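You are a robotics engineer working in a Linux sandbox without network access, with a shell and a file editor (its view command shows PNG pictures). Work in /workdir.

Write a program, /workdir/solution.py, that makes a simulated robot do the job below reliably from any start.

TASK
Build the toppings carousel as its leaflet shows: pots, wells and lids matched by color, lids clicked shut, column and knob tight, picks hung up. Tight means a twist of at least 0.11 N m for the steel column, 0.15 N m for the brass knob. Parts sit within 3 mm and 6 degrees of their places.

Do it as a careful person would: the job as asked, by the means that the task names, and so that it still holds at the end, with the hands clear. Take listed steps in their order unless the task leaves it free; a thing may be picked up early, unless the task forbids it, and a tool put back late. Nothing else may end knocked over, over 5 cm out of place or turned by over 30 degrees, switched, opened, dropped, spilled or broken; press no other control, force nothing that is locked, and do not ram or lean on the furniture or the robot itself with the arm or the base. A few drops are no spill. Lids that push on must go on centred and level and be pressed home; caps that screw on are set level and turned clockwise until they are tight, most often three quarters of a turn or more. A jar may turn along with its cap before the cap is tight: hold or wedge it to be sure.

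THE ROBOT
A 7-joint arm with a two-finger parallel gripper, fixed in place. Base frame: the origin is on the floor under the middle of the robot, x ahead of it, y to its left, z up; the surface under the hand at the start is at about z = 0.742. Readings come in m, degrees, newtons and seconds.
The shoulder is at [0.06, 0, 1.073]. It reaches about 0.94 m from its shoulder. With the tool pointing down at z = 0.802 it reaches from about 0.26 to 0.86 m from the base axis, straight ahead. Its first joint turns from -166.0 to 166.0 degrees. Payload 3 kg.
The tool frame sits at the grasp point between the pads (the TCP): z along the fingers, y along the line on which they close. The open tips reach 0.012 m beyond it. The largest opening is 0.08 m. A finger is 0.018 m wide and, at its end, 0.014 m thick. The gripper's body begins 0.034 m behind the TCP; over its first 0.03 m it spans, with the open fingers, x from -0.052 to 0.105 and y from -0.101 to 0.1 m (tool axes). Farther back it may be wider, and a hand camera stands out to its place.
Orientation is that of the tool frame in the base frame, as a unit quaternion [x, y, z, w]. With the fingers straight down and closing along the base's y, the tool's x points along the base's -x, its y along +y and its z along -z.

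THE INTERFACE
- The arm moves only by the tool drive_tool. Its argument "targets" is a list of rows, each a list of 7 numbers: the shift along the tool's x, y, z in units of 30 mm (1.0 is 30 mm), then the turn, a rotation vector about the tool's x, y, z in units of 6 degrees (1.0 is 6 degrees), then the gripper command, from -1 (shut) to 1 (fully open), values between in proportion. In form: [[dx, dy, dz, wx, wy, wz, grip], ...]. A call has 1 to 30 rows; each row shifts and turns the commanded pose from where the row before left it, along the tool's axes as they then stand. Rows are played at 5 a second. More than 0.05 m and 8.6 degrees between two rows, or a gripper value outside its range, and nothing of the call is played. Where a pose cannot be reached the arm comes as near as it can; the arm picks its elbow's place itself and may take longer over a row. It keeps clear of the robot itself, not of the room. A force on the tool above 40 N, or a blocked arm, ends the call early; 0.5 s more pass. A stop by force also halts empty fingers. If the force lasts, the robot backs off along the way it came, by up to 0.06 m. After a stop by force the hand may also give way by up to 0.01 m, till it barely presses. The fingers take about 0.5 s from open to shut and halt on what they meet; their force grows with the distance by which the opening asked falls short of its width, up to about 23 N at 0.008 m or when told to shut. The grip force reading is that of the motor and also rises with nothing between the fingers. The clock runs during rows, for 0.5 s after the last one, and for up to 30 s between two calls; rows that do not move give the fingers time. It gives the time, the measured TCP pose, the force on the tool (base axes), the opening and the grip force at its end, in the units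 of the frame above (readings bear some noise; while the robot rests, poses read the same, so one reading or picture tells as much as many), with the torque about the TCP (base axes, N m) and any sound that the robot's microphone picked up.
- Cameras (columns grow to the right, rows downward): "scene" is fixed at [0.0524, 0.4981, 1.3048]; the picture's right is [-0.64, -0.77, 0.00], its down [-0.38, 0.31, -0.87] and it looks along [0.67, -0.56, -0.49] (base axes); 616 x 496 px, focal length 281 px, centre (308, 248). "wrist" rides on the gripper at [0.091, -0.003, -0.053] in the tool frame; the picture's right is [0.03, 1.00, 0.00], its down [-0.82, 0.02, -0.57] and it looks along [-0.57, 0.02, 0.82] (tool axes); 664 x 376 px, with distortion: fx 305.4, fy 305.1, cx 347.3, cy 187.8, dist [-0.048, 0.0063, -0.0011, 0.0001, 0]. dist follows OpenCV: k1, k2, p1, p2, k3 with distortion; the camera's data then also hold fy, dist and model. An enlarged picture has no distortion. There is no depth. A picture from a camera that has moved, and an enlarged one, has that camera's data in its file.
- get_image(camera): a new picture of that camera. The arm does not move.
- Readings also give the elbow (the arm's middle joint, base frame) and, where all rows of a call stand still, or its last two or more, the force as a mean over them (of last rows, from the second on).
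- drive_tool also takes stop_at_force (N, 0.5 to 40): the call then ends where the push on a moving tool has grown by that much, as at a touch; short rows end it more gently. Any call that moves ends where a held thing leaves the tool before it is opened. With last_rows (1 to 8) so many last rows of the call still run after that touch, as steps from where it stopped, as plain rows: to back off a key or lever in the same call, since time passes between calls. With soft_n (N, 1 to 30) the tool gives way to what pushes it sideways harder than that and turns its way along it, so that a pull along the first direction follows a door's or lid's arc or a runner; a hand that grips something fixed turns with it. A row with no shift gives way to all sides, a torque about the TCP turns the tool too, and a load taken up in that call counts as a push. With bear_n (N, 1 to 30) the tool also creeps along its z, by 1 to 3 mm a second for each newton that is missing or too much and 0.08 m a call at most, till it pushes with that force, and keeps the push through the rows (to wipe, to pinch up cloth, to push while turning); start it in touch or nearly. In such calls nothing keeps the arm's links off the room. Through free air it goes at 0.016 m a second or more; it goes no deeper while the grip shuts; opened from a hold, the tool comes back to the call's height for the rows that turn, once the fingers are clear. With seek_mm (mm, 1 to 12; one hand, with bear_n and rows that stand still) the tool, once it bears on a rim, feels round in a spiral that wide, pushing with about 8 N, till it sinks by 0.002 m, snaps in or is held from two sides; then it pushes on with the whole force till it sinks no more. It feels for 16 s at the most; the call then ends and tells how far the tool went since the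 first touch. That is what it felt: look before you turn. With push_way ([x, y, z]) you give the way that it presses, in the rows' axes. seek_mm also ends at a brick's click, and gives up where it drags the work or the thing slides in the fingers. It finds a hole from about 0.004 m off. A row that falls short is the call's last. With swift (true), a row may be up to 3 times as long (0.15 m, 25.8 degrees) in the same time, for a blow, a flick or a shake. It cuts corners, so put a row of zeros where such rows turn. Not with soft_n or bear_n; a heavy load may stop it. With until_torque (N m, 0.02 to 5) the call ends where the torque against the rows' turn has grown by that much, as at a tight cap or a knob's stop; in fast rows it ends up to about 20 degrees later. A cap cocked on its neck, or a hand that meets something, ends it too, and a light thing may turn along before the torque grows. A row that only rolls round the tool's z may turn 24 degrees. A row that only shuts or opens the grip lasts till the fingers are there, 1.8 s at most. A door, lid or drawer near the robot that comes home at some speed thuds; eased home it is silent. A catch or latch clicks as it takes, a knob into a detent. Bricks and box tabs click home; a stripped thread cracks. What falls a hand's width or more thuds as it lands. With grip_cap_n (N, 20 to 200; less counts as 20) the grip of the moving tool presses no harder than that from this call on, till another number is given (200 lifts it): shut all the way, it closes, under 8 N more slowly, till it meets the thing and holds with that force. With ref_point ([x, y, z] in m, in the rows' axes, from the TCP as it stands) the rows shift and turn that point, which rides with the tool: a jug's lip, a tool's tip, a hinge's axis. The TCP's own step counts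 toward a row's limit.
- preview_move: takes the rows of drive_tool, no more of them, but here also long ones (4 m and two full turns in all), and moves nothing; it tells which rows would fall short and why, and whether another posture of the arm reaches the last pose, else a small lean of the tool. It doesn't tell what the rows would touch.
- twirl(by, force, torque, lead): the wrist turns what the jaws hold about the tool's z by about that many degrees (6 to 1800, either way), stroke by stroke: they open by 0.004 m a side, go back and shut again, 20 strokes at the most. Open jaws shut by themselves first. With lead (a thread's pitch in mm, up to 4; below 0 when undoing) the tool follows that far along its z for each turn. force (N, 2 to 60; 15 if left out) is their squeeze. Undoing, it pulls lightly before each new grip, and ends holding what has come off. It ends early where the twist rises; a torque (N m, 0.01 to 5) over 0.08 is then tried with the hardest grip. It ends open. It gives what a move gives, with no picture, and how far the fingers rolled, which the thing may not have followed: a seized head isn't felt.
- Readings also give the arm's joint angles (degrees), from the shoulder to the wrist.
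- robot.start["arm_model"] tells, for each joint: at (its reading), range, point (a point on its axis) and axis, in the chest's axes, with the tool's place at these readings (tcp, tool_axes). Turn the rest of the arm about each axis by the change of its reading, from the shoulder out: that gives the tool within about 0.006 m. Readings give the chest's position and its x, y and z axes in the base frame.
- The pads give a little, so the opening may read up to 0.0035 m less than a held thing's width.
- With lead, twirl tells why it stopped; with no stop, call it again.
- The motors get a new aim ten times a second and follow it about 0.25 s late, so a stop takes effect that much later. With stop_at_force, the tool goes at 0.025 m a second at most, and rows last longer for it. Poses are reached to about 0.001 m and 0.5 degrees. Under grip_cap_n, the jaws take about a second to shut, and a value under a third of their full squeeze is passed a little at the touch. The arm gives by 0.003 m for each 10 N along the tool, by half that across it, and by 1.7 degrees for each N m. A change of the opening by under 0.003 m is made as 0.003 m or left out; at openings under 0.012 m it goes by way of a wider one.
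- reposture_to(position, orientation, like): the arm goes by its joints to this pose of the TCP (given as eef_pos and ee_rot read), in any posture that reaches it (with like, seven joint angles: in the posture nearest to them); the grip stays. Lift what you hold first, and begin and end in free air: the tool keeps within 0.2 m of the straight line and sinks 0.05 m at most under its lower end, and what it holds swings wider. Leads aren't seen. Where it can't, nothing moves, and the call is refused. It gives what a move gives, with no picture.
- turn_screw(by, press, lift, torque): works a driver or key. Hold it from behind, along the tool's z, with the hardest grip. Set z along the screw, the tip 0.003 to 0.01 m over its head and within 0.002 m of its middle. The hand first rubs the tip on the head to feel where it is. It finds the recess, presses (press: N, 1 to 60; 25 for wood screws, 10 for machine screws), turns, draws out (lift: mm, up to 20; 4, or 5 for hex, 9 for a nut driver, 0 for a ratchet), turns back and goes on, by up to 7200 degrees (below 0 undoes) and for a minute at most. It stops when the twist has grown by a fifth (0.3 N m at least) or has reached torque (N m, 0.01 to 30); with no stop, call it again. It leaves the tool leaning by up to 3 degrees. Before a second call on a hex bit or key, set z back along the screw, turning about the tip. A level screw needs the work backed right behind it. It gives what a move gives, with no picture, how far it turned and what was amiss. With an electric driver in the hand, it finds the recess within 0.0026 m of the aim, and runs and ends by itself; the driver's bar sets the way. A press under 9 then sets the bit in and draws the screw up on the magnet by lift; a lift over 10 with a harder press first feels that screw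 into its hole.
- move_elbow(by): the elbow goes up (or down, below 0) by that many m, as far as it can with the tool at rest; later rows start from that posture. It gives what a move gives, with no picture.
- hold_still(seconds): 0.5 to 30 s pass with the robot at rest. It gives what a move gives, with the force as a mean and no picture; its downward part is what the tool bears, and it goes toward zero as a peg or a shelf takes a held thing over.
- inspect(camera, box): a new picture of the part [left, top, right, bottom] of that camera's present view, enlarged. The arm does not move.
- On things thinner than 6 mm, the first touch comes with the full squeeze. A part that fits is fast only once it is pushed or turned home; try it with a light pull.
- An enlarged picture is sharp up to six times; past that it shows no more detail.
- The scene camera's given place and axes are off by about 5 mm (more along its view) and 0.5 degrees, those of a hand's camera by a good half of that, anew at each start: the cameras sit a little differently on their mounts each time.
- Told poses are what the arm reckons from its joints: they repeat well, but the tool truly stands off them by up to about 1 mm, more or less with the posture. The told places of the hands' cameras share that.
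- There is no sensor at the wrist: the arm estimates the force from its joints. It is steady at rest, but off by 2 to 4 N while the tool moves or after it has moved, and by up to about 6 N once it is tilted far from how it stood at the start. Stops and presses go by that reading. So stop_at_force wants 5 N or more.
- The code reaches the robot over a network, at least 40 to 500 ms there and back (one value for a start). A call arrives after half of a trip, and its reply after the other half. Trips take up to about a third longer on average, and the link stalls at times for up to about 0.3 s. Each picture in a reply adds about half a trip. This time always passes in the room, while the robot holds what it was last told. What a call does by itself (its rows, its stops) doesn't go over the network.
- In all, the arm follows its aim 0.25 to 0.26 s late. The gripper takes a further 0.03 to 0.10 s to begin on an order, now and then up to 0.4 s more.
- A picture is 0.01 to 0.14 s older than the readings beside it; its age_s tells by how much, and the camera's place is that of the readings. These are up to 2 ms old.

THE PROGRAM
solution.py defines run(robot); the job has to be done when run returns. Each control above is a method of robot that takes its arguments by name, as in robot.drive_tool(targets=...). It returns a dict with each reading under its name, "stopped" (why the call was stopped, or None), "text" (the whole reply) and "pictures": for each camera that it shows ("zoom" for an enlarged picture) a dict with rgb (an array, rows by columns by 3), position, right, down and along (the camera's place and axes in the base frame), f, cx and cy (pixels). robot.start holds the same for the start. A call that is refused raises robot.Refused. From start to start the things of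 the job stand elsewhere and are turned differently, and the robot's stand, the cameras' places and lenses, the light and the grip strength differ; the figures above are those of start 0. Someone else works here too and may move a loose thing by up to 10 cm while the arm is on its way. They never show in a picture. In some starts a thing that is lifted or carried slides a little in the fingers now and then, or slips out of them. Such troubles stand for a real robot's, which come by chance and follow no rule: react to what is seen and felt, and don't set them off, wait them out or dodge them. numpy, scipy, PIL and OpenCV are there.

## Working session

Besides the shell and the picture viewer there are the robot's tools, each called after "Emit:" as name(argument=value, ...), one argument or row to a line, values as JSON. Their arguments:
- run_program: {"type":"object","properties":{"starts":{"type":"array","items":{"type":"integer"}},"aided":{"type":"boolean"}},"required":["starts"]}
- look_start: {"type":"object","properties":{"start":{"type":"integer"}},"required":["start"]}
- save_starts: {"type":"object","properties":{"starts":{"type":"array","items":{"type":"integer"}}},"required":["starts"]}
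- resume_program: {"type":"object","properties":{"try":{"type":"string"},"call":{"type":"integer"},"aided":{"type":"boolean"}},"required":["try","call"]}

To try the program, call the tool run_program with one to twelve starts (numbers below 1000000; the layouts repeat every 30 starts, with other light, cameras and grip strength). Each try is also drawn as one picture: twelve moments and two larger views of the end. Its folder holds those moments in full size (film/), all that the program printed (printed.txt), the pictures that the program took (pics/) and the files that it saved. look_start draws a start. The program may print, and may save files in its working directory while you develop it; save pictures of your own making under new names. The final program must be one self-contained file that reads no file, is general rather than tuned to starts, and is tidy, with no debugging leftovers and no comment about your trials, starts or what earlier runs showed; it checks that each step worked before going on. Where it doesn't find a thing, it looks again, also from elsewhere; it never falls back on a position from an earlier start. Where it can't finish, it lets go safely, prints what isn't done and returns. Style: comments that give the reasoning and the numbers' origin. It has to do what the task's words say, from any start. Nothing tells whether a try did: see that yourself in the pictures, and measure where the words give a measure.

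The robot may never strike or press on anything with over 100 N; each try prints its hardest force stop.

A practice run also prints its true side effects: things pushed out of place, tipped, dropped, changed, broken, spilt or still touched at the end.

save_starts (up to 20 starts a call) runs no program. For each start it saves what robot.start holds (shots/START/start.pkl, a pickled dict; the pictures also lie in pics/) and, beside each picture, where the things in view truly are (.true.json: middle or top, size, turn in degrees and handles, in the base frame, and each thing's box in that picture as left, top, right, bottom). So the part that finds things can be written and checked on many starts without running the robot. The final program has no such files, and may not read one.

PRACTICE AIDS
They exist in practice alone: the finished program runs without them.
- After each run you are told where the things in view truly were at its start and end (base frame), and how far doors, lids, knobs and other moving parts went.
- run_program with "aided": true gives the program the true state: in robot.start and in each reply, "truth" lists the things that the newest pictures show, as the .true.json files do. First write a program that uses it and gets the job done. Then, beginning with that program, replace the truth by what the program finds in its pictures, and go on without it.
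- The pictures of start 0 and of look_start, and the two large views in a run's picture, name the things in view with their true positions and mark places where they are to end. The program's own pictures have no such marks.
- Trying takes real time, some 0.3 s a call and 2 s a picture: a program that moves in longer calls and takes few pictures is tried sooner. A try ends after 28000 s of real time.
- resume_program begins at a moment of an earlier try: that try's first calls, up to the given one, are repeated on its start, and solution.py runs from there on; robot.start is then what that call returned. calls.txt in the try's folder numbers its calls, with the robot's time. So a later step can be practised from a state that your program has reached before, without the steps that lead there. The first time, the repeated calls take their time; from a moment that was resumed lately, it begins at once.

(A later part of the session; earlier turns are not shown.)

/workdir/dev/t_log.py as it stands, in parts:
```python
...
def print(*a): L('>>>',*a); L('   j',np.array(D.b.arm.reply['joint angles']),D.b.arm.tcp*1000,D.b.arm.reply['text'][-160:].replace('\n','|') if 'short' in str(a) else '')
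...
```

```bash
cd /workdir && cat src/p5_bench.py
```

```text
# ---------------------------------------------------------------- moving and looking

AMPLE = 2 * MM   # room round the hand that needs no bettering
SCANT = -3 * MM  # the least that may do, as the hand's boxes are rounded outwards
LOOSE = 8 * MM   # how much wider than a part the jaws open to let it go


class Bench:
    """Knows what stands where, moves the hand clear of it all, and looks for the parts."""

    def __init__(self, robot):
        self.robot, self.arm = robot, Arm(robot)
        self.table, self.scale = TABLE_ABOUT, 1.0
        self.parts = {}                     # name: body, as last seen
        self.last_at = {}                   # name: place, for parts that have gone missing
        self.built = ["base"]               # names of those that are in their places
        self.last_view = None
        self.heights = np.zeros(OUT.shape)  # of everything else on the table
        self.top = np.zeros(OUT.shape, bool)
        self.clutter = np.zeros((0, 3))
        self.load = None                    # the held body, in the tool's frame

    # ---- keeping clear

    def others(self, *skipped):
        return [body for name, body in self.parts.items() if name not in skipped]

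    def obstacles(self, *skipped):
        return np.vstack([self.clutter] + [body.skin for body in self.others(*skipped)])

    def room(self, obstacles, tcp, axes, opening, load=None):
        """The hand's distance from the obstacles, and from the table but for the fingers."""
        boxes = [*HAND, *(np.sort(box, 0) for box in finger_boxes(opening))]
        if load:
            boxes.append([load.skin.min(0), load.skin.max(0)])
        low, high = np.array(boxes).transpose(1, 0, 2)
        bottoms = tcp[2] + np.minimum(low * axes[2], high * axes[2]).sum(1)
        points = (obstacles - tcp) @ axes
        points = points[((points > low.min(0) - 0.03) & (points < high.max(0) + 0.03)).all(1)]
        out = np.maximum(low[:, None] - points, points - high[:, None])
        gaps = np.linalg.norm(out.clip(0), axis=2) + out.max(2).clip(max=0)
        return min(gaps.min(initial=0.03), bottoms[:len(HAND)].min() - self.table)

    def arm_room(self, obstacles, angles):
        """The forearm's distance from the obstacles and the table."""
        balls = self.arm.chain.forearm(angles)
        return min(cdist(balls, obstacles).min(initial=1), balls[:, 2].min() - self.table) - FOREARM

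    def merit(self, obstacles, tcp, axes, opening):
        """How good a pose is: its room, as far as that matters; -1 where it's out of reach."""
        room = min(self.room(obstacles, tcp, axes, opening), 0.014)
        angles = self.arm.chain.posture(tcp, axes) if room > -0.005 else None
        if angles is None or self.arm.chain.posture(tcp + 0.06 * UP, axes) is None:
            return -1.0
        room = min(room, self.arm_room(obstacles, angles))
        # Of poses with like room, that with the least rolling wins.
        return room - abs(room * (angles[6] - self.arm.joints[6])) / 800

    def drive(self, stopped=None):
        """Checks that a move has met nothing and lost nothing."""
        if self.load and (self.arm.width < 3 * MM or "left the" in self.arm.stopped):
            raise Trouble("it slipped out of the fingers")
        if stopped:
            raise Trouble(stopped)

    def passage(self, obstacles, tcp, axes):
        """The lowest place over this one where hand, load and forearm pass well clear."""
        arm = self.arm
        hang = -(self.load.skin @ axes[2]).min() if self.load else 0
        tcp = at_height(tcp, max(tcp[2], self.table + max(hang, TIP) + 0.02))
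        while True:
            if self.room(obstacles, tcp, axes, max(arm.opening, arm.width), self.load) > 0.018:
                angles = arm.chain.posture(tcp, axes)
                if angles is None or self.arm_room(obstacles, angles) > 0.018:
                    return tcp
            tcp = tcp + 0.01 * UP

    def route(self, tcp, axes, or_higher):
        """Poses up, round the shoulder and down, no higher than what stands between asks."""
        arm, obstacles = self.arm, self.obstacles()
        ends = []
        for place, turn, roll in ((*arm.aim, arm.joints[6]), (tcp, axes, arm.chain.range[6].mean())):
            way = bearing(place)
            yaw = way - wrapped(way - yaw_of(turn), roll)  # the last joint can't go all round
            ends.append((np.array([way, apart(place), place[2], yaw]), turned(-UP * yaw) @ turn))
        (first, lean), (last, last_lean) = ends
        bend = turn_of(lean.T @ last_lean)
        count = max(apart(arm.tcp, tcp) / 0.028, abs(last - first)[3] / 7, np.linalg.norm(bend) / 7)
        places, turns = [], []
        for share in np.linspace(0, 1, int(count) + 2):
            way, out, z, yaw = first + (last - first) * share
            places.append(SHOULDER + heading(way) * out + UP * z)
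            turns.append(turned(UP * yaw) @ lean @ turned(bend * share))
        for _ in range(3):  # rising may cost reach, and drawing in may ask for more rising
            wanted = np.array([self.passage(obstacles, *pose) for pose in zip(places, turns)])
            z = ndimage.maximum_filter1d(wanted[:, 2], 3)
            wanted[:, 2] = np.minimum(np.maximum.accumulate(z), np.maximum.accumulate(z[::-1])[::-1])
            places = [arm.chain.within_reach(*pose) for pose in zip(wanted, turns)]
            if np.allclose(places, wanted):
                break
        poses = list(zip(places, turns))
        goal = self.passage(obstacles, tcp, axes) if or_higher else tcp
        goal = arm.chain.within_reach(goal, axes), axes
        # A row at rest at each corner keeps the arm from cutting it.
        return [poses[0], *poses, poses[-1], goal, goal]

    def travel(self, tcp, axes, or_higher=False):
        """Goes to a pose. Where the elbow has whirled round on the way, or has wandered while
        the forearm has little room, the arm sets out anew."""
        arm = self.arm
        stopped = arm.follow(self.route(tcp, axes, or_higher), 0.03)
        cramped = self.arm_room(self.obstacles() + 0.06 * UP, arm.joints) < 0  # as it sinks on
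        if stopped == "out of reach" or not stopped and arm.askew > (5 if cramped else 100):
            self.park(bearing(tcp), yaw_of(axes))
            stopped = arm.follow(self.route(tcp, axes, or_higher), 0.03)
        self.drive(stopped)

    def face(self, point, distance, yaw=0.0, lean=0.0):
        """Brings a point into the camera's middle, or as near to that as the arm reaches.
        `yaw` counts from straight outwards."""
        axes = attitude(bearing(point) + yaw, lean)
        tcp = self.arm.chain.within_reach(self.arm.facing(point, axes, distance), axes)
        self.travel(tcp, axes, or_higher=True)

    def park(self, way, yaw):
        """Goes high over the table in that direction, and brings the elbow up again.
        At 0.6 m out the upper arm leans ahead, so that the elbow stays where it is put."""
        arm, now = self.arm, bearing(self.arm.tcp)
        here, there = (SHOULDER + heading(a) * 0.6 + UP * (self.table + 0.35) for a in (now, way))
        self.drive(arm.follow(self.route(here, attitude(now), True), 0.03))
        like = arm.chain.posture(there, attitude(yaw))
        if like is not None:
            self.drive(arm.note(self.robot.reposture_to(
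                position=there.tolist(), like=like.tolist(),
                orientation=Rotation.from_matrix(attitude(yaw)).as_quat().tolist())))

    # ---- finding the parts

    def sweep(self, ways, rings=((0.38, 0.32, -15), (0.66, 0.28, -10))):
        """Whole pictures in these directions, on rings (radius, height, lean) round the robot."""
        views, ways = [], sorted(ways, key=lambda way: way * -bearing(self.arm.tcp))
        self.arm.jaws(WIDEST)
        for out, height, lean in rings:
            for way in ways:
                self.travel(SHOULDER + heading(way) * out + UP * (self.table + height),
                            attitude(way, lean), or_higher=True)
                views.append(self.arm.view())
            ways.reverse()
        return views

    def calibrate(self):
        """Finds the base. Views of it from all round give the camera's true seat, the table's
        height and the kit's size. Gives the whole pictures taken on the way."""
        arm = self.arm
        views = self.sweep((-50, -17, 17, 50), rings=[(0.45, 0.32, -10)])
        colours = np.vstack([view.blurred[60:250:4, 150:500:4].reshape(-1, 3) for view in views])
        tints = colours / colours[:, 1:2]
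        for reach in (1, 0.2, 0.1, 0.05):  # closes in on the commonest tint
            arm.camera.white = np.median(tints[abs(tints - arm.camera.white).max(1) < reach], 0)
        sizes = [Body("base", UP * self.table, np.eye(3), scale)
                 for scale in np.arange(0.88, 1.13, 0.03)]
        offers = Survey(views, self.table).candidates("grey", sizes, OUT < 0.85, 8, 4 * MM)
        for _, base in sorted(offers, key=lambda offer: -offer[0])[:3]:
            close = []
            for yaw, lean, distance in CALIBRATION_VIEWS:
                self.face(base.middle, distance, yaw, lean)
                close.append(arm.view(base.middle, 0.075))
                if len(close) == 1:
                    bodies = [replace(size, foot=base.foot) for size in sizes]
                    base = fit(close, snap(close, bodies, grid(0.02, 0.002), 0.002)[0], size=0.05)
                else:
                    if len(close) == 2:  # one view can't tell near and small from far and large
                        eye = close[0].eye
                        bodies = [replace(base, foot=eye + k * (base.foot - eye), scale=k * base.scale)
                                  for k in np.arange(0.86, 1.15, 0.01)]
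                        base = snap(close[1:], bodies, grid(0.008, 0.002), 0.002)[0]
                    base = fit(close, base, shift=(8, 8, 8), size=0.05, mount=True,
                               reaches=(9, 6, 4, 2.5, 1.2))
                if close[-1].support(base) < 0.35:
                    break
            else:
                for _ in range(2):
                    base = fit(close + views, base, shift=(8, 8, 8), size=0.05, mount=True)
                self.parts["base"], self.table, self.scale = base, base.foot[2], base.scale
                return views
            arm.camera.mount = np.zeros(6)
        raise Trouble("the base is not to be seen")

    def poses(self, name, fallen=False):
        """Lists of the poses in which a part may rest on the table."""
        body = Body(kind_of(name), UP * self.table, np.eye(3), self.scale)
        groups = [spins(body, 4 * MM)]
        if body.kind == "pick":
            groups = [[replace(body, kind="handle").shifted(UP * 5.5 * MM * self.scale)]]
        for tilt in FALLEN.get(body.kind, ()) if fallen else ():
            down = body.swung(turned([0, tilt, 0]), body.middle).resting(self.table)
            yaws = range(0, 360, 4 if body.bulk > 0.04 else 8)  # its ends come 4 to 5 mm apart
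            groups.append([down.swung(turned(UP * yaw), down.middle) for yaw in yaws]
                          if down.lies else spins(down, 4 * MM))
        return groups

    def survey(self, views, names, near, reach, fallen):
        """Looks for these parts in whole pictures."""
        survey = Survey(views, self.table)
        found = survey.identify({name: self.poses(name, fallen) for name in names}, near, reach,
                                self.others(*names))
        for name in names:
            self.last_at[name] = self.parts.pop(name).middle if name in self.parts else near
        self.parts.update(found)
        return survey

    def take_stock(self):
        """Finds all parts, and maps what else stands on the table."""
        views = self.calibrate()
        base = self.parts["base"].foot
        for ways, fallen in (((-42, -14, 14, 42), False), ((-60, -28, 0, 28, 60), True)):
            views += self.sweep(bearing(base) + np.array(ways))
            missing = [name for name in PAINTS if name not in self.parts]
            survey = self.survey(views, missing, base, 0.9 if fallen else 0.62, fallen)
            if len(self.parts) == len(PAINTS):
                self.top, self.heights = survey.top, survey.heights(self.others())
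                return self.chart()
        raise Trouble("not found: " + ", ".join(name for name in PAINTS if name not in self.parts))

    def chart(self):
        """Turns the heights of all that is no part into points for `room`."""
        for body in self.others():
            if body.kind == "handle":  # the picks hide their block from the survey
                block, away = body.up(54)[2] - self.table, distances(body.foot)
                self.heights[(away < 0.022) | (away < 0.05) & (self.heights > block)] = block
        self.clutter = np.vstack([
            PLAN[tall] + np.outer(self.table + self.heights[tall] - drop, UP)
            for drop in np.arange(0, 0.2, 0.03)
            for tall in [(self.heights > drop + 0.012) & (OUT < 1.02)
                         & (np.indices(OUT.shape).sum(0) % 2 == 0)]])

    def lose(self, name):
        self.last_at[name] = self.parts.pop(name).middle

    def seek(self, name):
        """Looks for a missing part: round about, on top of the others, all over the table."""
        def shown(part):
            if part not in self.parts:
                return [0.0]
            return [view.support(self.parts[part], self.others(part)) for view in views]

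        near, views = self.last_at[name], []
        self.arm.jaws(WIDEST)
        for yaw, lean in ((0, -15), (-70, 0), (70, 0), (160, 0)):
            self.face(at_height(near, self.table), 0.36, yaw, lean)
            views.append(self.arm.view())
        # A falling part may have shoved its neighbours, and picks move with their block.
        shoved = {other: body for other, body in self.parts.items() if other not in self.built
                  and apart(body.middle, near) < 0.15 and max(shown(other)) < 0.45}
        survey = self.survey(views, [name, *shoved], near, 0.22, True)
        self.parts = {**shoved, **self.parts}
        # Such views show 0.5 to 0.8 of a part's edges, and up to 0.5 of a false match's.
        sure = np.mean(shown(name))
        if sure < 0.55:
            model = Body(kind_of(name), near, np.eye(3), self.scale)
            score, body = survey.perched(model, PAINTS[name], near, self.others(name))
            if score > max(0.5, sure + 0.1):
                self.parts[name] = body
        if name not in self.parts:
            views += self.sweep(bearing(near) + np.array([-45, -15, 15, 45]))
            self.survey(views, [name], near, 0.9, True)
        self.chart()
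        if name not in self.parts:
            raise Trouble(f"the {name} is not to be seen")

    def sight(self, name, body, reach=0.012, least=0.4):
        """Measures a part that should be within `reach` of `body`. None unless the picture
        shows that share of its edges."""
        arm, others = self.arm, self.others(name)
        if self.load:
            others.append(self.load.from_frame(arm.tcp, arm.axes))
        view = self.last_view = arm.view(body.middle, body.bulk + reach - 0.005)
        body = located(view, body, others, reach)
        return body if view.support(body, others) > least else None
```

```bash
cd /workdir && cat src/p4_arm.py; cat dev/t_log.py; cat dev/mk.sh
```

```text
# ---------------------------------------------------------------- the arm

TIP = 12 * MM    # the fingertips' reach beyond the TCP (robot's data)
PALM = 34 * MM   # from the TCP back to the gripper's body (robot's data)
WIDEST = 0.08


def finger_boxes(width):
    """Pads and shanks as boxes (two opposite corners) in the tool's axes."""
    pad = np.array([[-9, 0, -7], [9, 14, 12]]) * MM
    shank = np.array([[-10, 7, -17], [10, 21, -7]]) * MM
    root = np.array([[-11, 11, -34], [11, 27, -17]]) * MM
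    return [(box + [0, width / 2, 0]) * [1, side, 1]
            for box in (pad, shank, root) for side in (1, -1)]


# The rest of the hand, likewise: palm, its upper part, plug, camera, its bracket and wrist.
# From the robot's data and the scene camera's pictures, rounded outwards.
HAND = np.array([[[-23, -102, -60], [23, 102, -34]], [[-32, -102, -110], [32, 102, -60]],
                 [[-52, -18, -85], [-20, 18, -44]], [[74, -17, -85], [107, 17, -49]],
                 [[20, -17, -100], [80, 17, -68]], [[-46, -90, -270], [62, 50, -106]]]) * MM
FOREARM = 0.06  # its radius; to one side it bulges out 0.09 further


class Chain:
    """The arm's joints, to tell beforehand whether a pose is within comfortable reach."""

    def __init__(self, start):
        model, chest = start["arm_model"], np.array(start["chest axes"])
        self.at, self.range = np.array(model["at"]), np.array(model["range"])
        self.points = start["chest position"] + np.array(model["point"]) @ chest
        self.axes = np.array(model["axis"]) @ chest
        self.tcp = np.array(start["eef_pos"])
        self.tool = Rotation.from_quat(start["ee_rot"]).as_matrix()

    def forward(self, angles):
        turn, shift, points, axes = np.eye(3), np.zeros(3), [], []
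        for point, axis, angle in zip(self.points, self.axes, angles - self.at):
            points.append(turn @ point + shift)
            axes.append(turn @ axis)
            turn = turn @ turned(axis * angle)
            shift = points[-1] - turn @ point
        return turn @ self.tcp + shift, turn @ self.tool, np.array(points), np.array(axes)

    def posture(self, tcp, axes):
        """Joint angles for a pose, with the elbow up; None where there are none."""
        way = bearing(tcp)
        roll = wrapped(way - yaw_of(axes), self.range[6].mean())
        angles = np.array([way, 25, 0, 115, 0, 40, roll])
        free = [0, 1, 3, 4, 5, 6]
        for _ in range(16):
            place, tool, points, hinges = self.forward(angles)
            miss = np.r_[tcp - place, cv2.Rodrigues(axes @ tool.T)[0].ravel()]
            if abs(miss).max() < 5e-4:
                # The arm is longest with its elbow at 27 degrees; 39 leaves 4 mm to spare.
                spare = np.minimum(angles - self.range[:, 0], self.range[:, 1] - angles)
                fits = angles[3] > 39 and (spare > [5, 5, 5, 4, 15, 6, 14]).all()
                return angles if fits else None
            slope = np.c_[np.cross(hinges, place - points), hinges][free]
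            step = np.linalg.solve(slope @ slope.T + 1e-5 * np.eye(6), slope @ miss)
            angles[free] += np.degrees(step / max(1, abs(step).max() / 0.6))
        return None

    def within_reach(self, tcp, axes):
        """This place, drawn toward the middle of the arm's range as far as need be."""
        way = 0.55 - apart(tcp)
        for shift in np.linspace(0, way, int(abs(way) / 0.01) + 1):
            if self.posture(tcp + heading(bearing(tcp)) * shift, axes) is not None:
                return tcp + heading(bearing(tcp)) * shift
        return tcp

    def forearm(self, angles):
        """Middles of balls that make up the wrist and the nearer half of the forearm."""
        _, _, points, axes = self.forward(angles)
        line = np.linspace(points[5], (points[3] + points[5]) / 2, 4)
        return np.vstack([line + axes[5] * bulge for bulge in (0, 0.045, 0.09)])


class Arm:
    """Turns poses into the rows of drive_tool and keeps the newest readings."""

    def __init__(self, robot):
        self.robot, self.chain = robot, Chain(robot.start)
        self.opening = WIDEST
        self.heard = ""
        self.note(robot.start)
        self.lens = robot.start["pictures"]["wrist"]
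        self.lens_at = self.axes.T @ (self.lens["position"] - self.tcp)
        self.lens_axes = self.axes.T @ np.c_[self.lens["right"], self.lens["down"],
                                             self.lens["along"]]
        self.camera = Camera()

    def note(self, reply, aim=None):
        """Takes in a reply. Rows count from the commanded pose, which is never told, so it is
        reckoned: the last aim, drawn a little toward the readings. Taking them in full would
        make the arm hunt, since its joints stick by up to 1 mm."""
        self.reply = reply
        self.tcp = np.array(reply["eef_pos"], float)
        self.axes = Rotation.from_quat(reply["ee_rot"]).as_matrix()
        self.width = reply["width"]
        self.joints = reply["joint angles"]
        # How far the elbow has wandered round the shoulder, or the wrist has turned over.
        self.askew = max(abs(self.joints[0] - bearing(self.tcp)), abs(self.joints[4]) - 45)
        self.heard += str(reply.get("heard") or "")
        remarks = [remark for remark in ("arm leant on", "out of reach") if remark in reply["text"]]
        self.stopped = reply["stopped"] or ", ".join(remarks)
        self.aim = self.tcp, self.axes
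        if aim and not self.stopped and np.linalg.norm(aim[0] - self.tcp) < 4 * MM:
            self.aim = (aim[0] + 0.4 * (self.tcp - aim[0]),
                        aim[1] @ turned(0.4 * turn_of(aim[1].T @ self.axes)))
        return self.stopped

    def follow(self, poses, pace, **options):
        """Drives through poses, at most `pace` and 7.5 degrees a row. Gives why it stopped."""
        poses = list(poses)
        while poses:
            rows, (tcp, axes) = [], self.aim
            while poses and len(rows) < 30:
                shift, turn = poses[0][0] - tcp, turn_of(axes.T @ poses[0][1])
                count = int(max(np.linalg.norm(shift) / pace, np.linalg.norm(turn) / 7.5)) + 1
                rows.append([*axes.T @ shift / count / 0.03, *turn / count / 6,
                             2 * self.opening / WIDEST - 1])
                tcp, axes = tcp + shift / count, axes @ turned(turn / count)
                if count == 1:
                    poses.pop(0)
            if self.note(self.robot.drive_tool(targets=np.array(rows).tolist(), **options),
                         (tcp, axes)):
                break
        return self.stopped

    def move(self, tcp, axes=None, pace=0.02, **options):
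        return self.follow([(tcp, self.aim[1] if axes is None else axes)], pace, **options)

    def roll(self, angle):
        """Turns the tool about its own axis, clockwise as seen from behind."""
        return self.move(self.aim[0], self.aim[1] @ turned(UP * angle))

    def feel(self, tcp, axes=None, pace=1.5 * MM, force=8):
        """Moves till it meets something; gives how far it then is from its goal. The force is
        only an estimate and may stop the tool in free air, so a stop has to come twice."""
        for attempt in range(5):
            before = self.tcp
            stopped = self.move(tcp, axes, pace, stop_at_force=force)
            if "force" not in stopped or attempt and np.linalg.norm(self.tcp - before) < MM:
                break
        return float(np.linalg.norm(self.tcp - tcp))

    def stay(self, rows, **options):
        return self.follow([self.aim] * rows, 1.0, **options)

    def jaws(self, opening):
        self.opening = float(np.clip(opening, 0, WIDEST))
        if "force" in self.stay(2):  # such a stop halts the fingers too
            self.stay(2)

    def settle(self, tcp, axes):
        """Moves warily to a pose, and takes out what the joints' sticking leaves."""
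        for _ in range(4):
            if self.move(tcp, axes, 5 * MM, stop_at_force=15) or apart(self.tcp, tcp) < 0.3 * MM:
                break
        return self.stopped

    def view(self, point=None, radius=0.0, from_hand=False):
        """The hand camera's whole picture, or an enlarged one of a ball round a point.
        With `from_hand`, the view measures in the tool's frame."""
        lens = self.lens
        size = np.array(np.shape(lens["rgb"])[1::-1])
        box = [0, 0, *size]
        if point is not None:
            q = ((point - self.tcp) @ self.axes - self.lens_at) @ self.lens_axes - self.camera.mount[:3]
            depth = max(q[2], 0.02)
            slant = min(np.hypot(q[0], q[1]) / depth, 1.5)
            middle = ((lens["cx"], lens["cy"])
                      + lens["f"] * q[:2] / depth * (1 + lens.get("dist", [0])[0] * slant ** 2))
            half = max(lens["f"] * radius / depth * np.hypot(1, slant), 28)  # sharp to six times
            middle = np.clip(middle, 0, size)
            box = [*np.maximum(middle - half, 0), *np.minimum(middle + half, size)]
        reply = self.robot.inspect(camera="wrist", box=[int(edge) for edge in box])
        picture, hand = dict(reply["pictures"]["zoom"]), (self.tcp, self.axes, self.width)
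        if from_hand:
            picture["position"], hand = picture["position"] - self.tcp, (0, np.eye(3), self.width)
            for key in ("position", "right", "down", "along"):
                picture[key] = picture[key] @ self.axes
        return View(picture, self.camera, hand)

    def facing(self, point, axes, distance):
        """The TCP's place from which the camera has the point in its middle."""
        return point - axes @ (self.lens_at + distance * self.lens_axes[:, 2])


# ======== DEV logging
import pickle, traceback
np.set_printoptions(precision=1, suppress=True, linewidth=200)
_K={'base':'carousel base','ring':'brass ring','turntable':'bamboo turntable','hanger':'pick hanger','pick':'fruit pick','column':'steel column','knob':'brass knob'}
class D: truth=[]; n=0; t=0; out=[]; views=[]; stop=globals().get('STOP'); b=None
def L(*a): D.out.append('%4d '%D.t+' '.join(str(x) for x in a))
def _near(name,body):
    n=_K.get(kind_of(name)) or name.replace(' pot',' topping pot').replace(' lid',' pot lid')
    c=[t for t in D.truth if t['name']==n]
    return min(c,key=lambda t:np.linalg.norm(t['centre']-body.middle)) if c else None
def _tru(name,body):
    t=_near(name,body)
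    if not t: return ''
    return 'err%s tilt %s/%.1f yaw %s'%(turned(-UP*yaw_of(D.b.arm.axes))@(body.middle-t['centre'])*1000,t.get('tilt'),body.tilt,t.get('yaw'))
def _shot(tag,v,b,others=(),extra=None):
    im=(255*(v.rgb/255.)**.75).astype(np.uint8)
    for p in v.edges(b,others)[1]:
        if abs(p).max()<1e4: cv2.circle(im,(int(p[0]*16),int(p[1]*16)),16,(0,255,0),-1,cv2.LINE_AA,4)
    D.n+=1; D.views.append(dict(n=D.n,tag=tag,over=cv2.imencode('.jpg',im[::-1,::-1,::-1])[1],raw=cv2.imencode('.jpg',v.rgb,[1,97])[1],told=v.told,axes=v.told_axes,f=v.f,c=v.centre,hand=v.hand,mount=v.camera.mount,white=v.camera.white,body=(b.kind,b.foot,b.axes,b.scale),others=[(o.kind,o.foot,o.axes,o.scale) for o in others],extra=extra)); return '#%d'%D.n
class _R:
    def __init__(s,r): s.r=r; s.start=r.start; s.Refused=r.Refused; s.k=0
    def __getattr__(s,n):
        def f(**k):
            r=getattr(s.r,n)(**k); s.k+=1; D.t=r.get('time_s',D.t)
            if r.get('truth') and n in('inspect','get_image'): D.truth=r['truth']
            st=str(r.get('stopped') or '')
            if n not in('inspect','get_image','hold_still') and (n!='drive_tool' or st or r.get('heard') or abs(np.array(r['wrist_force'])).max()>9):
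                L('   c%d'%s.k,n if n!='drive_tool' else '',k.get('stop_at_force',''),np.array(r['eef_pos'])*1000,'w%.1f'%(r['width']*1000),'F',np.array(r['wrist_force']),'touch' if 'as was asked' in st else st[:70],r.get('heard') or '',r.get('fingers rolled') or '')
            for l in r.get('text','').split('\n'):
                if 'leant' in l or 'rammed' in l or 'struck' in l: L('NOTE','LEANT',l)
            return r
        return f
def _wrap(cls,n,after):
    f=getattr(cls,n)
    def g(s,*a,**k):
        r=f(s,*a,**k); after(s,r,*a,**k); return r
    setattr(cls,n,g)
_wrap(Arm,'view',lambda s,r,*a,**k:setattr(D,'view',r))
_wrap(Builder,'__init__',lambda s,r,*a:setattr(D,'b',s))
def _s(s,r,name,body,*a,**k):
    o=s.others(name)+([s.load.from_frame(s.arm.tcp,s.arm.axes)] if s.load else []); b=r or body
    L('  sight',name,_shot(name,D.view,b,o),'NONE' if r is None else '','sup %.2f'%D.view.support(b,o),'moved',(b.foot-body.foot)[:2]*1000,'d%.0f'%(1000*np.linalg.norm(D.view.eye-b.middle)),_tru(name,b))
_wrap(Bench,'sight',_s)
def _c(s,r,*a,**k):
    L('  take' if a else '  load',s.held,_shot('load',D.view,s.load),'SLID %.1f'%(np.linalg.norm(s.load.skin-D.load.skin,axis=1).max()*1000) if r else '','sup %.2f'%D.view.support(s.load),s.load.foot*1000,'ax %.1f'%np.degrees(np.arctan2(s.load.axis[0],-s.load.axis[2])),_tru(s.held,s.load.from_frame(s.arm.tcp,s.arm.axes)) if not a else 'sc %.3f'%(s.load.scale/s.scale)); D.load=s.load
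_wrap(Hands,'check_load',_c); _wrap(Hands,'take',_c)
def _f(s,r,tcp,axes=None,*a,**k):
    b=D.b
    if b.held and axes is not None and not k and b.held==ORDER[len(b.built)-1]: L('  missing %.1f'%b.missing(b.held),'off',(turned(-UP*yaw_of(s.axes))@(s.tcp+s.axes@b.load.foot-b.home(b.held).foot))[:2]*1000)
_wrap(Arm,'feel',_f)
_wrap(Builder,'thread_catches',lambda s,r,*a:L('NOTE','caught' if r else 'free'))
_wrap(Builder,'borne_twist',lambda s,r,*a:L('NOTE','T%.2f'%r))
_wrap(Hands,'draw_out',lambda s,r,*a:L('NOTE','drag'))
_wrap(Hands,'choose_hold',lambda s,r,*a:L('  hold',r,a))
_wrap(Builder,'choose_way_in',lambda s,r,*a:L('  way %.1f'%(r[0]*1000),r[1:]))
_wrap(Hands,'choose_rest',lambda s,r,*a:L('NOTE','put-%s%d'%(s.held.split()[-1],r[2])))
_wrap(Hands,'choose_grasp',lambda s,r,*a:L('  grasp %.1f'%(r[0]*1000),np.array(r[1:])))
_wrap(Hands,'grip',lambda s,r,n,y,l:l and L('NOTE','L%d'%l))
_wrap(Bench,'calibrate',lambda s,r:L('cal',s.arm.camera.mount*[1e3,1e3,1e3,1,1,1],'table %.4f scale %.3f'%(s.table,s.scale),_tru('base',s.parts['base'])))
def _sv(s,r,views,names,near,*a):
    if len(names)<4:
        for n in names:
            t=_near(n,s.parts.get(n,s.parts['base']))
            L('SURVEY',n,*([s.parts[n].middle*1000,'tilt %.0f'%s.parts[n].tilt] if n in s.parts else ['not found']),'true',t and (t['centre'],t.get('tilt')),*[_shot('sv',v,s.parts.get(n,s.parts['base']),s.others(n),(n,near,s.table)) for v in views[:4]])
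_wrap(Bench,'survey',_sv)
class _Stop(Exception): pass
def _state(s):
    pickle.dump(dict(parts={n:(o.kind,o.foot,o.axes,o.scale) for n,o in s.parts.items()},mount=s.arm.camera.mount,white=s.arm.camera.white,start=s.robot.start if s.robot.k<99 else None,**{k:getattr(s,k) for k in('table','scale','heights','top','clutter','built','slots','last_at')}),open('state%d.pkl'%len(s.built),'wb'))
_wrap(Bench,'take_stock',lambda s,r:(L('STOCK call',s.robot.k),_state(s)))
def _m(s,r,name):
    if D.truth and len(s.built)%2:
        s.robot.get_image(camera='scene')
        for n,b in s.parts.items():
            t=_near(n,b)
            if t and np.linalg.norm(t['centre']-b.middle)>.006 and n not in PICKS: L('NOTE STALE',n,np.round((t['centre']-b.middle)*1000))
    L('DONE',name,'call',s.robot.k,'j',np.array(s.arm.reply['joint angles']).astype(int))
    if name in('column','purple pot','purple lid','knob'): _state(s)
    if name==D.stop: raise _Stop
_wrap(Builder,'mount',_m)
_print=print
def print(*a): L('>>>',*a); L('   j',np.array(D.b.arm.reply['joint angles']),D.b.arm.tcp*1000,D.b.arm.reply['text'][-160:].replace('\n','|') if 'short' in str(a) else '')
_run=run
def run(robot):
    try: _run(_R(robot))
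    except _Stop: pass
    except Exception: print(traceback.format_exc()[-700:])
    _print(D.out[-2][:90])
    open('log.txt','w').write('\n'.join(D.out)+'\n'); pickle.dump(D.views,open('views.pkl','wb'))
# usage: mk.sh [stop name] [extra tail]
cd /workdir; (cat src/p*.py | grep -v '#DEV'; echo "STOP='$1'"; cat dev/t_log.py $2) > solution.py; python3 -c "import solution" && python3 -m pyflakes solution.py 2>/dev/null | head
```

```bash
cd /workdir && cat > dev/lids.py <<'E'
import glob,re,sys
n=0;bad=0
for f in sorted(glob.glob('/workdir/runs/*/log.txt')):
    r=f.split('/')[-2]
    try: k=int(re.search(r'(\d{3})_start',r).group(1))
    except: continue
    if k<int(sys.argv[1]): continue
    cur=[];name=None
    for l in open(f):
        m=re.search(r'take (\w+ lid)',l)
        if m: name=m.group(1); cur.append('T')
        if name:
            m=re.search(r'missing (\S+) off \[(.*?)\]',l)
            if m: cur.append('m%s(%s)'%(m.group(1),','.join(m.group(2).split())))
            m=re.search(r'lid (#\d+) SLID (\S+).*ax (\S+)',l)
            if m: cur.append('S%s/%s%s'%(m.group(2),m.group(3),m.group(1)))
            if 'Mishap' in l: cur.append('<'+l.split('Mishap:')[1].strip()[:30]+'>')
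            if 'DONE' in l or 'Stopped' in l:
                n+=1
                if len(cur)>2: print(r[-14:],name,' '.join(cur)[:260])
                cur=[];name=None
print(n)
E
python3 dev/lids.py 18
```

```text
018_start80 purple lid T S2.9/-20.0#127 m-1.6(-0.1,1.)
018_start85 green lid T T m1.0(0.6,0.1)
018_start88 purple lid T <the arm fell short.> m0.0(-0.5,0.3)
020_start62 green lid T T <the green lid is not where it > <the green lid is not where it > <the green lid moved.> T <the green lid is not where it >
020_start65 blue lid T T S1.6/-17.3#49
020_start65 green lid T T <the green lid is not where it > T <the green lid is not where it > T T T
023_start101 green lid T S17.0/6.5#110 m0.9(-1.5,-0.7)
023_start101 yellow lid T S5.0/-11.0#118 m1.1(-0.9,-0.3)
023_start101 purple lid T <it slipped out of the fingers.> T m-0.5(0.1,0.4)
023_start107 red lid T S3.3/-14.7#99 m0.7(0.2,0.3)
023_start95 blue lid T S16.8/8.1#94 m14.5(1.1,0.3) m15.6(-0.5,0.6) m14.3(2.1,0.8) m15.4(-0.5,0.2) m16.3(0.8,-1.1) m14.6(2.1,1.4) m15.1(0.3,-0.8) m16.4(2.8,0.2) m16.6(1.6,1.8) m15.9(0.3,2.7) m12.1(-1.8,1.2) m13.8(-1.3,-0.2) m9.5(-1.9,-1.7) m9.6(-0.5,-1.8) m9.4(1.,-1.6) <the blue li
025_start115 green lid T T m-0.1(0.6,-0.2)
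025_start115 yellow lid T S5.5/-15.3#130 m-2.7(0.5,-0.6)
025_start119 blue lid T <the turntable is not where it > <out of reach.> <out of reach.> <out of reach.> <out of reach.> <out of reach.> <out of reach.>
025_start124 green lid T S2.6/-15.2#100 m0.3(-0.6,-0.4)
026_start112 green lid T <it slipped out of the fingers.> T <it slipped out of the fingers.> <the green lid is not to be see> <the green lid is not to be see> <the green lid is not to be see> <the green lid is not to be see> <the green lid is not to be see>
026_start119 blue lid T m15.8(-0.3,-0.) m-0.3(-0.3,0.2)
026_start120 red lid T <the red pot is not where it wa> T <the red pot is not where it wa> T <the red pot is not where it wa> T <the red pot is not where it wa> T <the red pot is not where it wa> T <the red pot is not where it wa> T <the red pot is not where it wa>
026_start123 yellow lid T m12.2(-0.1,-0.3) m0.7(-1.,-0.)
026_start125 yellow lid T <it slipped out of the fingers.> T <the yellow lid is not where it> T <the yellow lid is not where it> T <the yellow lid is not where it> T <the yellow lid is not where it> T <the yellow lid is not where it> T <the yellow lid is not where it>
026_start127 red lid T <it slipped out of the fingers.> T m7.2(-0.4,0.4) m7.0(-1.3,-0.1) S2.5/-17.6#110 m8.6(1.2,-0.) m8.1(-0.4,0.2) m8.3(0.3,-1.) m8.1(0.6,0.4) m7.8(-1.,-1.2) m7.7(1.5,-0.4) m7.6(1.9,0.8) m7.6(0.4,2.2) m7.3(-1.6,1.7) m7.4(-2.2,-0.) m7.4(-1.6,-1.9) m7.5(0.2,-1.9) m
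026_start129 red lid T m-2.0(0.1,-0.1) S2.1/-15.0#114
026_start130 blue lid T <it slipped out of the fingers.> T m0.0(-0.5,-0.2)
026_start130 green lid T <it slipped out of the fingers.> T m-0.0(-0.7,-0.9)
030_start131 yellow lid T <it slipped out of the fingers.> T m0.7(0.6,0.3)
030_start131 purple lid T S4.1/-15.0#169 m2.6(-0.,1.)
030_start132 blue lid T <it slipped out of the fingers.> T m0.6(-0.6,0.)
030_start134 blue lid T <it slipped out of the fingers.> T m-1.0(-0.8,-0.6)
030_start134 purple lid T S5.0/-14.8#155 m0.4(0.2,0.2)
030_start137 purple lid T S1.2/-15.1#124 m1.5(0.2,0.6)
030_start138 purple lid T <it slipped out of the fingers.> m0.4(-0.2,0.)
030_start138 green lid T <it slipped out of the fingers.> T S1.3/-15.2#161 m-0.6(-0.6,-0.4)
030_start140 yellow lid T <it slipped out of the fingers.> T m0.6(-0.7,-0.7)
031_start151 blue lid T <it slipped out of the fingers.> m-0.4(0.3,0.)
031_start174 purple lid T S1.6/-15.5#145 m1.4(-0.7,-0.6)
031_start175 green lid T T m0.3(-0.1,0.)
031_start177 green lid T S2.6/-15.0#116 m1.3(0.3,-0.8)
031_start178 purple lid T <it slipped out of the fingers.> m-0.3(-0.5,-0.4)
032_start187 yellow lid T m3.3(-1.,-0.2) S6.5/-0.1#108 m1.8(-1.3,-0.4) <the yellow lid did not click.> <the yellow lid lies the other > <no way to the yellow pot.> <no way to the yellow pot.> <the yellow pot is not to be se> <the yellow pot is not to be se> <the yellow pot is not to 
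332
```

```bash
cd /workdir && cat src/p3_table.py
```

```text
# ---------------------------------------------------------------- searching the table

CELL = 5 * MM
PLAN = np.stack(np.meshgrid(np.arange(-0.3, 1.1, CELL), np.arange(-1.0, 1.0, CELL), [0.0],
                            indexing="ij"), -1)[:, :, 0]  # all that the hand may come near


def distances(point):
    return np.hypot(PLAN[..., 0] - point[0], PLAN[..., 1] - point[1])


OUT = distances(SHOULDER)


def core_of(body):
    return np.array([body.up(height) for height in np.linspace(*CORES[body.kind], 3)])


class Survey:
    """Whole pictures from several places, laid over a plan of the table."""

    def __init__(self, views, table):
        self.views, self.table = views, table
        self.bare_masks = [ndimage.binary_dilation(view.bare, iterations=2) for view in views]
        share = self.share(self.bare_masks, [table], OUT < 1.1)
        self.seen, self.bare = share >= 0, share > 0.2
        labels, count = ndimage.label(share > 0.5)
        if not count:
            raise Trouble("no table in sight")
        cells = np.argwhere(labels == np.bincount(labels[labels > 0]).argmax())
        cells = cells[:, ::-1].astype(np.int32)
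        top = cv2.fillConvexPoly(np.zeros(OUT.shape, np.uint8), cv2.convexHull(cells), 1)
        self.top = ndimage.binary_erosion(top, iterations=3)  # the table, without the floor

    def share(self, masks, heights, area):
        """How often the spots at those heights over each cell fall into their view's mask;
        -1 where no view shows them."""
        hits, seen = np.zeros((2, *OUT.shape))
        for z in heights:
            points = PLAN[area] + UP * z
            for view, mask in zip(self.views, masks):
                shown = view.shows(points)
                hits[area] += shown & view.read(mask, points)
                seen[area] += shown
        return np.where(seen > 0, hits / np.maximum(seen, 1), -1)

    def blotches(self, paint, body, area, count):
        """The likeliest places for such a body: its paint shows there, with bare table about."""
        area = area & self.top & ndimage.binary_dilation(~self.bare, iterations=3)
        share = self.share([view.painted[paint] for view in self.views], core_of(body)[:, 2], area)
        heat = (ndimage.gaussian_filter(share.clip(0), 0.6 * body.radius / CELL)
                * ndimage.gaussian_filter(self.bare * 1.0, (body.radius + 0.02) / CELL) ** 0.5)
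        peaks = area & (heat > 0.08) & (heat == ndimage.maximum_filter(heat, 9))
        return PLAN[peaks][np.argsort(-heat[peaks])[:count]]

    def candidates(self, paint, poses, area, count, step=2 * MM):
        """(score, body) for the best of these poses at each blotch, judged by its edges in the
        four nearest views that show it, and by its paint in all of them."""
        found, radius, core = [], poses[0].radius, core_of(poses[0])
        shifts = grid(0.008 + 0.45 * radius + apart(core[0], core[1]), step)
        for place in self.blotches(paint, poses[0], area, count):
            around = place + UP * core[1, 2] + grid(radius, 0.7 * radius)
            views = sorted((view for view in self.views if view.shows(around).mean() > 0.7),
                           key=lambda view: np.linalg.norm(view.eye - around[0]))
            if views:
                bodies = [pose.shifted(at_height(place - core_of(pose)[1], 0)) for pose in poses]
                body, likeness = snap(views[:4], bodies, shifts, step)
                if likeness > 0.3:
                    body = fit(views[:4], body, reaches=(3, 2, 1))
                    edges = np.mean([view.support(body) for view in views[:4]])
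                    worn = np.mean([view.wears(body, paint) for view in views])
                    doubt = 1 + 0.3 / len(views)
                    found.append((edges * min(0.3 + worn, 1) / doubt, body))
        return found

    def identify(self, poses, near, reach, known=()):
        """Finds the parts named in `poses` (name: lists of poses that are alike in height).
        The surest and nearest matches come first and keep the others off their ground."""
        area = (distances(near) < reach) & (OUT < 0.97)
        found, big = {}, [name for name in poses if name in ("base", "turntable")]
        for names in (big, [name for name in poses if name not in big]):
            for body in (*known, *found.values()):  # the turntable's wells look like lids
                area = area & (distances(body.middle) > body.radius)
            offers = [(score * (1 - 0.3 * apart(body.middle, near)), name, body)
                      for name in names for group in poses[name]
                      for score, body in self.candidates(PAINTS[name], group, area,
                                                         5 if len(group) > 15 else 16)]
            self.offers = getattr(self, "offers", []) + offers  #DEV
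            for score, name, body in sorted(offers, key=lambda offer: -offer[0]):
                if score > 0.3 and name not in found and all(
                        apart(body.middle, other.middle) > 0.9 * (body.radius + other.radius)
                        for other in (*found.values(), *known)
                        if other.span[0] < body.span[1] or other.kind == body.kind):
                    found[name] = body
                    self.scores = {**getattr(self, "scores", {}), name: score}  #DEV
        return found

    def perched(self, body, paint, near, known):
        """(score, body) for the best match of a part that rests on known ones, at any tilt."""
        step = 3 * MM
        spots = (grid(0.16, step)[:, None] + at_height(near, self.table)
                 + np.outer(np.arange(step, 0.21 * body.scale, step), UP)).reshape(-1, 3)
        skin = KDTree(np.vstack([other.skin for other in known]))
        gaps = skin.query(spots, distance_upper_bound=body.bulk)[0]
        least = min(body.radius, body.height / 2) - step
        spots = spots[(gaps > least) & (gaps < body.bulk) & (spots[:, 2] > self.table + least)]
        spots = spots[~np.any([other.shape.holds(other.local(spots)) for other in known], 0)]
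        worn = np.mean([view.read(ndimage.binary_dilation(view.painted[paint], iterations=3), spots)
                        for view in self.views], 0)
        spots = spots[worn > 0.7]
        # Directions on a golden spiral, about 12 degrees apart. The ring has no upper side.
        rises = np.linspace(0 if body.kind == "ring" else -1, 1, 260)
        turns = [turned(UP * 137.5 * k) @ turned([0, np.degrees(np.arccos(rise)), 0])
                 for k, rise in enumerate(rises)]
        found = [(0.0, body)]
        blocks = np.unique(spots // 0.05, axis=0, return_inverse=True)[1].ravel()
        for block in np.argsort(-np.bincount(blocks))[:20]:  # within one, its outline looks alike
            guess, middle = body, spots[blocks == block].mean(0)
            for swings in (turns, map(turned, grid(12, 3))):
                bodies = [guess.swung(swing, guess.middle).shifted(middle - guess.middle)
                          for swing in swings]
                guess = snap(self.views, bodies, spots[blocks == block] - middle, step)[0]
            guess = fit(self.views, guess, known, (3, 3, 3), (8, 8, 8), reaches=(3, 2, 1.5, 1))
            found.append((np.mean([view.support(guess, known) for view in self.views]), guess))
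        self.offers = found  #DEV
        return max(found, key=lambda offer: offer[0])

    def heights(self, bodies):
        """How high things stand on each cell, leaving out these bodies.

        A spot in the air is empty if bare table shows through it, or if most views have only
        the known bodies there. Things stand on the table, so the lowest empty spot counts.
        """
        heights = np.zeros(OUT.shape)
        strange = [~(view.covered(bodies) | bare) for view, bare in zip(self.views, self.bare_masks)]
        solid = (self.top | (OUT > 0.7)) & ~self.bare
        for z in np.arange(0, 0.2, 0.01):
            solid &= self.share(strange, [self.table + z], solid) > 0.5
            solid &= self.share(self.bare_masks, [self.table + z], solid) <= 0.2
            heights[solid] = z + 0.005
        return heights
```

```bash
cd /workdir && cat dev/ed.py dev/t_res.py dev/t_drop.py && ls runs | tail -14 && ls runs/*032_start187 && grep -n "DONE" runs/*032_start187/log.txt && git status 2>/dev/null | head -3; diff <(cat src/p*.py | grep -v '#DEV') solution.py | head -5
```

```text
import glob
def _f(k): return glob.glob(f'/workdir/src/p{k}*.py')[0] if isinstance(k,int) else k
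def sub(k,a,b):
    f=_f(k); s=open(f).read(); assert s.count(a)==1,(f,s.count(a),a); open(f,'w').write(s.replace(a,b))
def cut(k,a,b,new):
    f=_f(k); s=open(f).read(); i=s.index(a); j=s.index(b,i+1) if b else len(s); open(f,'w').write(s[:i]+new+s[j:])

def _resume(b,run,k):
    S=pickle.load(open(f'/workdir/runs/{run}/state{k}.pkl','rb'))
    for q in('table','scale','heights','top','clutter','built','slots','last_at'): setattr(b,q,S[q])
    b.parts={n:Body(*v) for n,v in S['parts'].items()}; b.arm.camera.mount=S['mount']; b.arm.camera.white=S['white']
    b.chart()
_ai=Arm.__init__
def _arm_init(s,robot):
    now=robot.start; robot.start=pickle.load(open(f'/workdir/runs/{RUN}/state1.pkl','rb'))['start']; _ai(s,robot); s.note(now)
Arm.__init__=_arm_init
_mount=Builder.mount
def _skip(s,name):
    if name in s.built: return
    if name in SABOTAGE: SABOTAGE.pop(name)(s,name)
    _mount(s,name)
Builder.mount=_skip
Builder.take_stock=lambda s:_resume(s,RUN,STATE)
def _drop(dx,dy,dz=0):
    def f(b,name):
        b.take(name); b.arm.move(b.arm.tcp+[0,0,dz]); b.arm.move(b.arm.tcp+[dx,dy,0]); b.arm.jaws(.04); b.arm.jaws(0); L('NOTE','DROP'); b.drive()
    return f

_rng=np.random.default_rng()
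_DROPS=list(_rng.permutation(['ring','ring','turntable','column',_rng.choice(POTS),'knob','knob','knob',_rng.choice(PICKS)])[:2])
_lu=Builder.line_up
def _line(s,name):
    if name not in _DROPS: return _lu(s,name)
    _DROPS.remove(name); _,yaw,_=s.choose_way_in(name)
    p=s.route(*s.carrying(s.home(name).up(SEATS[kind_of(name)].mouth+45),yaw),False)
    k=min(int(2+_rng.exponential(4)),27); R=s.robot
    class X:
        def drive_tool(_,targets):
            j=min(k,len(targets)-1); t=targets[:j+3]
            for r in t[j:]: r[6]=min(2*(s.arm.width+.012)/WIDEST-1,1)
            return dict(R.drive_tool(targets=t),stopped='x')
    s.arm.robot=X(); s.arm.follow(p,.03); s.arm.robot=R; s.arm.opening=s.arm.width
    L('NOTE','DROP%d'%(1000*apart(s.arm.tcp,s.parts['base'].foot))); s.arm.move(s.arm.chain.within_reach(s.arm.tcp+UP*.05,s.arm.axes)); s.arm.jaws(0); s.drive()
Builder.line_up=_line
031_start178
031_start179
032_start180
032_start183
032_start184
032_start185
032_start186
032_start187
032_start188
032_start189
032_start190
032_start191
032_start193
032_start194
calls.txt
film
film.png
log.txt
pics
printed.txt
solution.py
state1.pkl
state4.pkl
state9.pkl
views.pkl
18: 138 DONE ring call 68 j [  -8   21   20  116  -10   44 -164]
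48: 182 DONE turntable call 95 j [ -10   19   22  116   -9   47 -162]
77: 351 DONE column call 159 j [ 31 -12 -17 142  -4  49   9]
95: 388 DONE red pot call 182 j [ 48 -13 -29 151  -9  40  57]
113: 431 DONE blue pot call 211 j [ -25   11   25  124   -7   45 -126]
131: 475 DONE green pot call 241 j [ -19   27   32  103  -18   53 -159]
149: 513 DONE yellow pot call 269 j [ -16   28   36  104  -20   53 -158]
167: 559 DONE purple pot call 301 j [ 24  -1   3 140   0  40  69]
191: 615 DONE red lid call 342 j [ -4 -16  10 152   4  44 -51]
218: 675 DONE blue lid call 385 j [ -5  -6   5 142   0  44 -54]
237: 721 DONE green lid call 416 j [  -6   16   10  112   -4   51 -119]
1937a1938,2028
> STOP=''
> 
> 
> # ======== DEV logging
```

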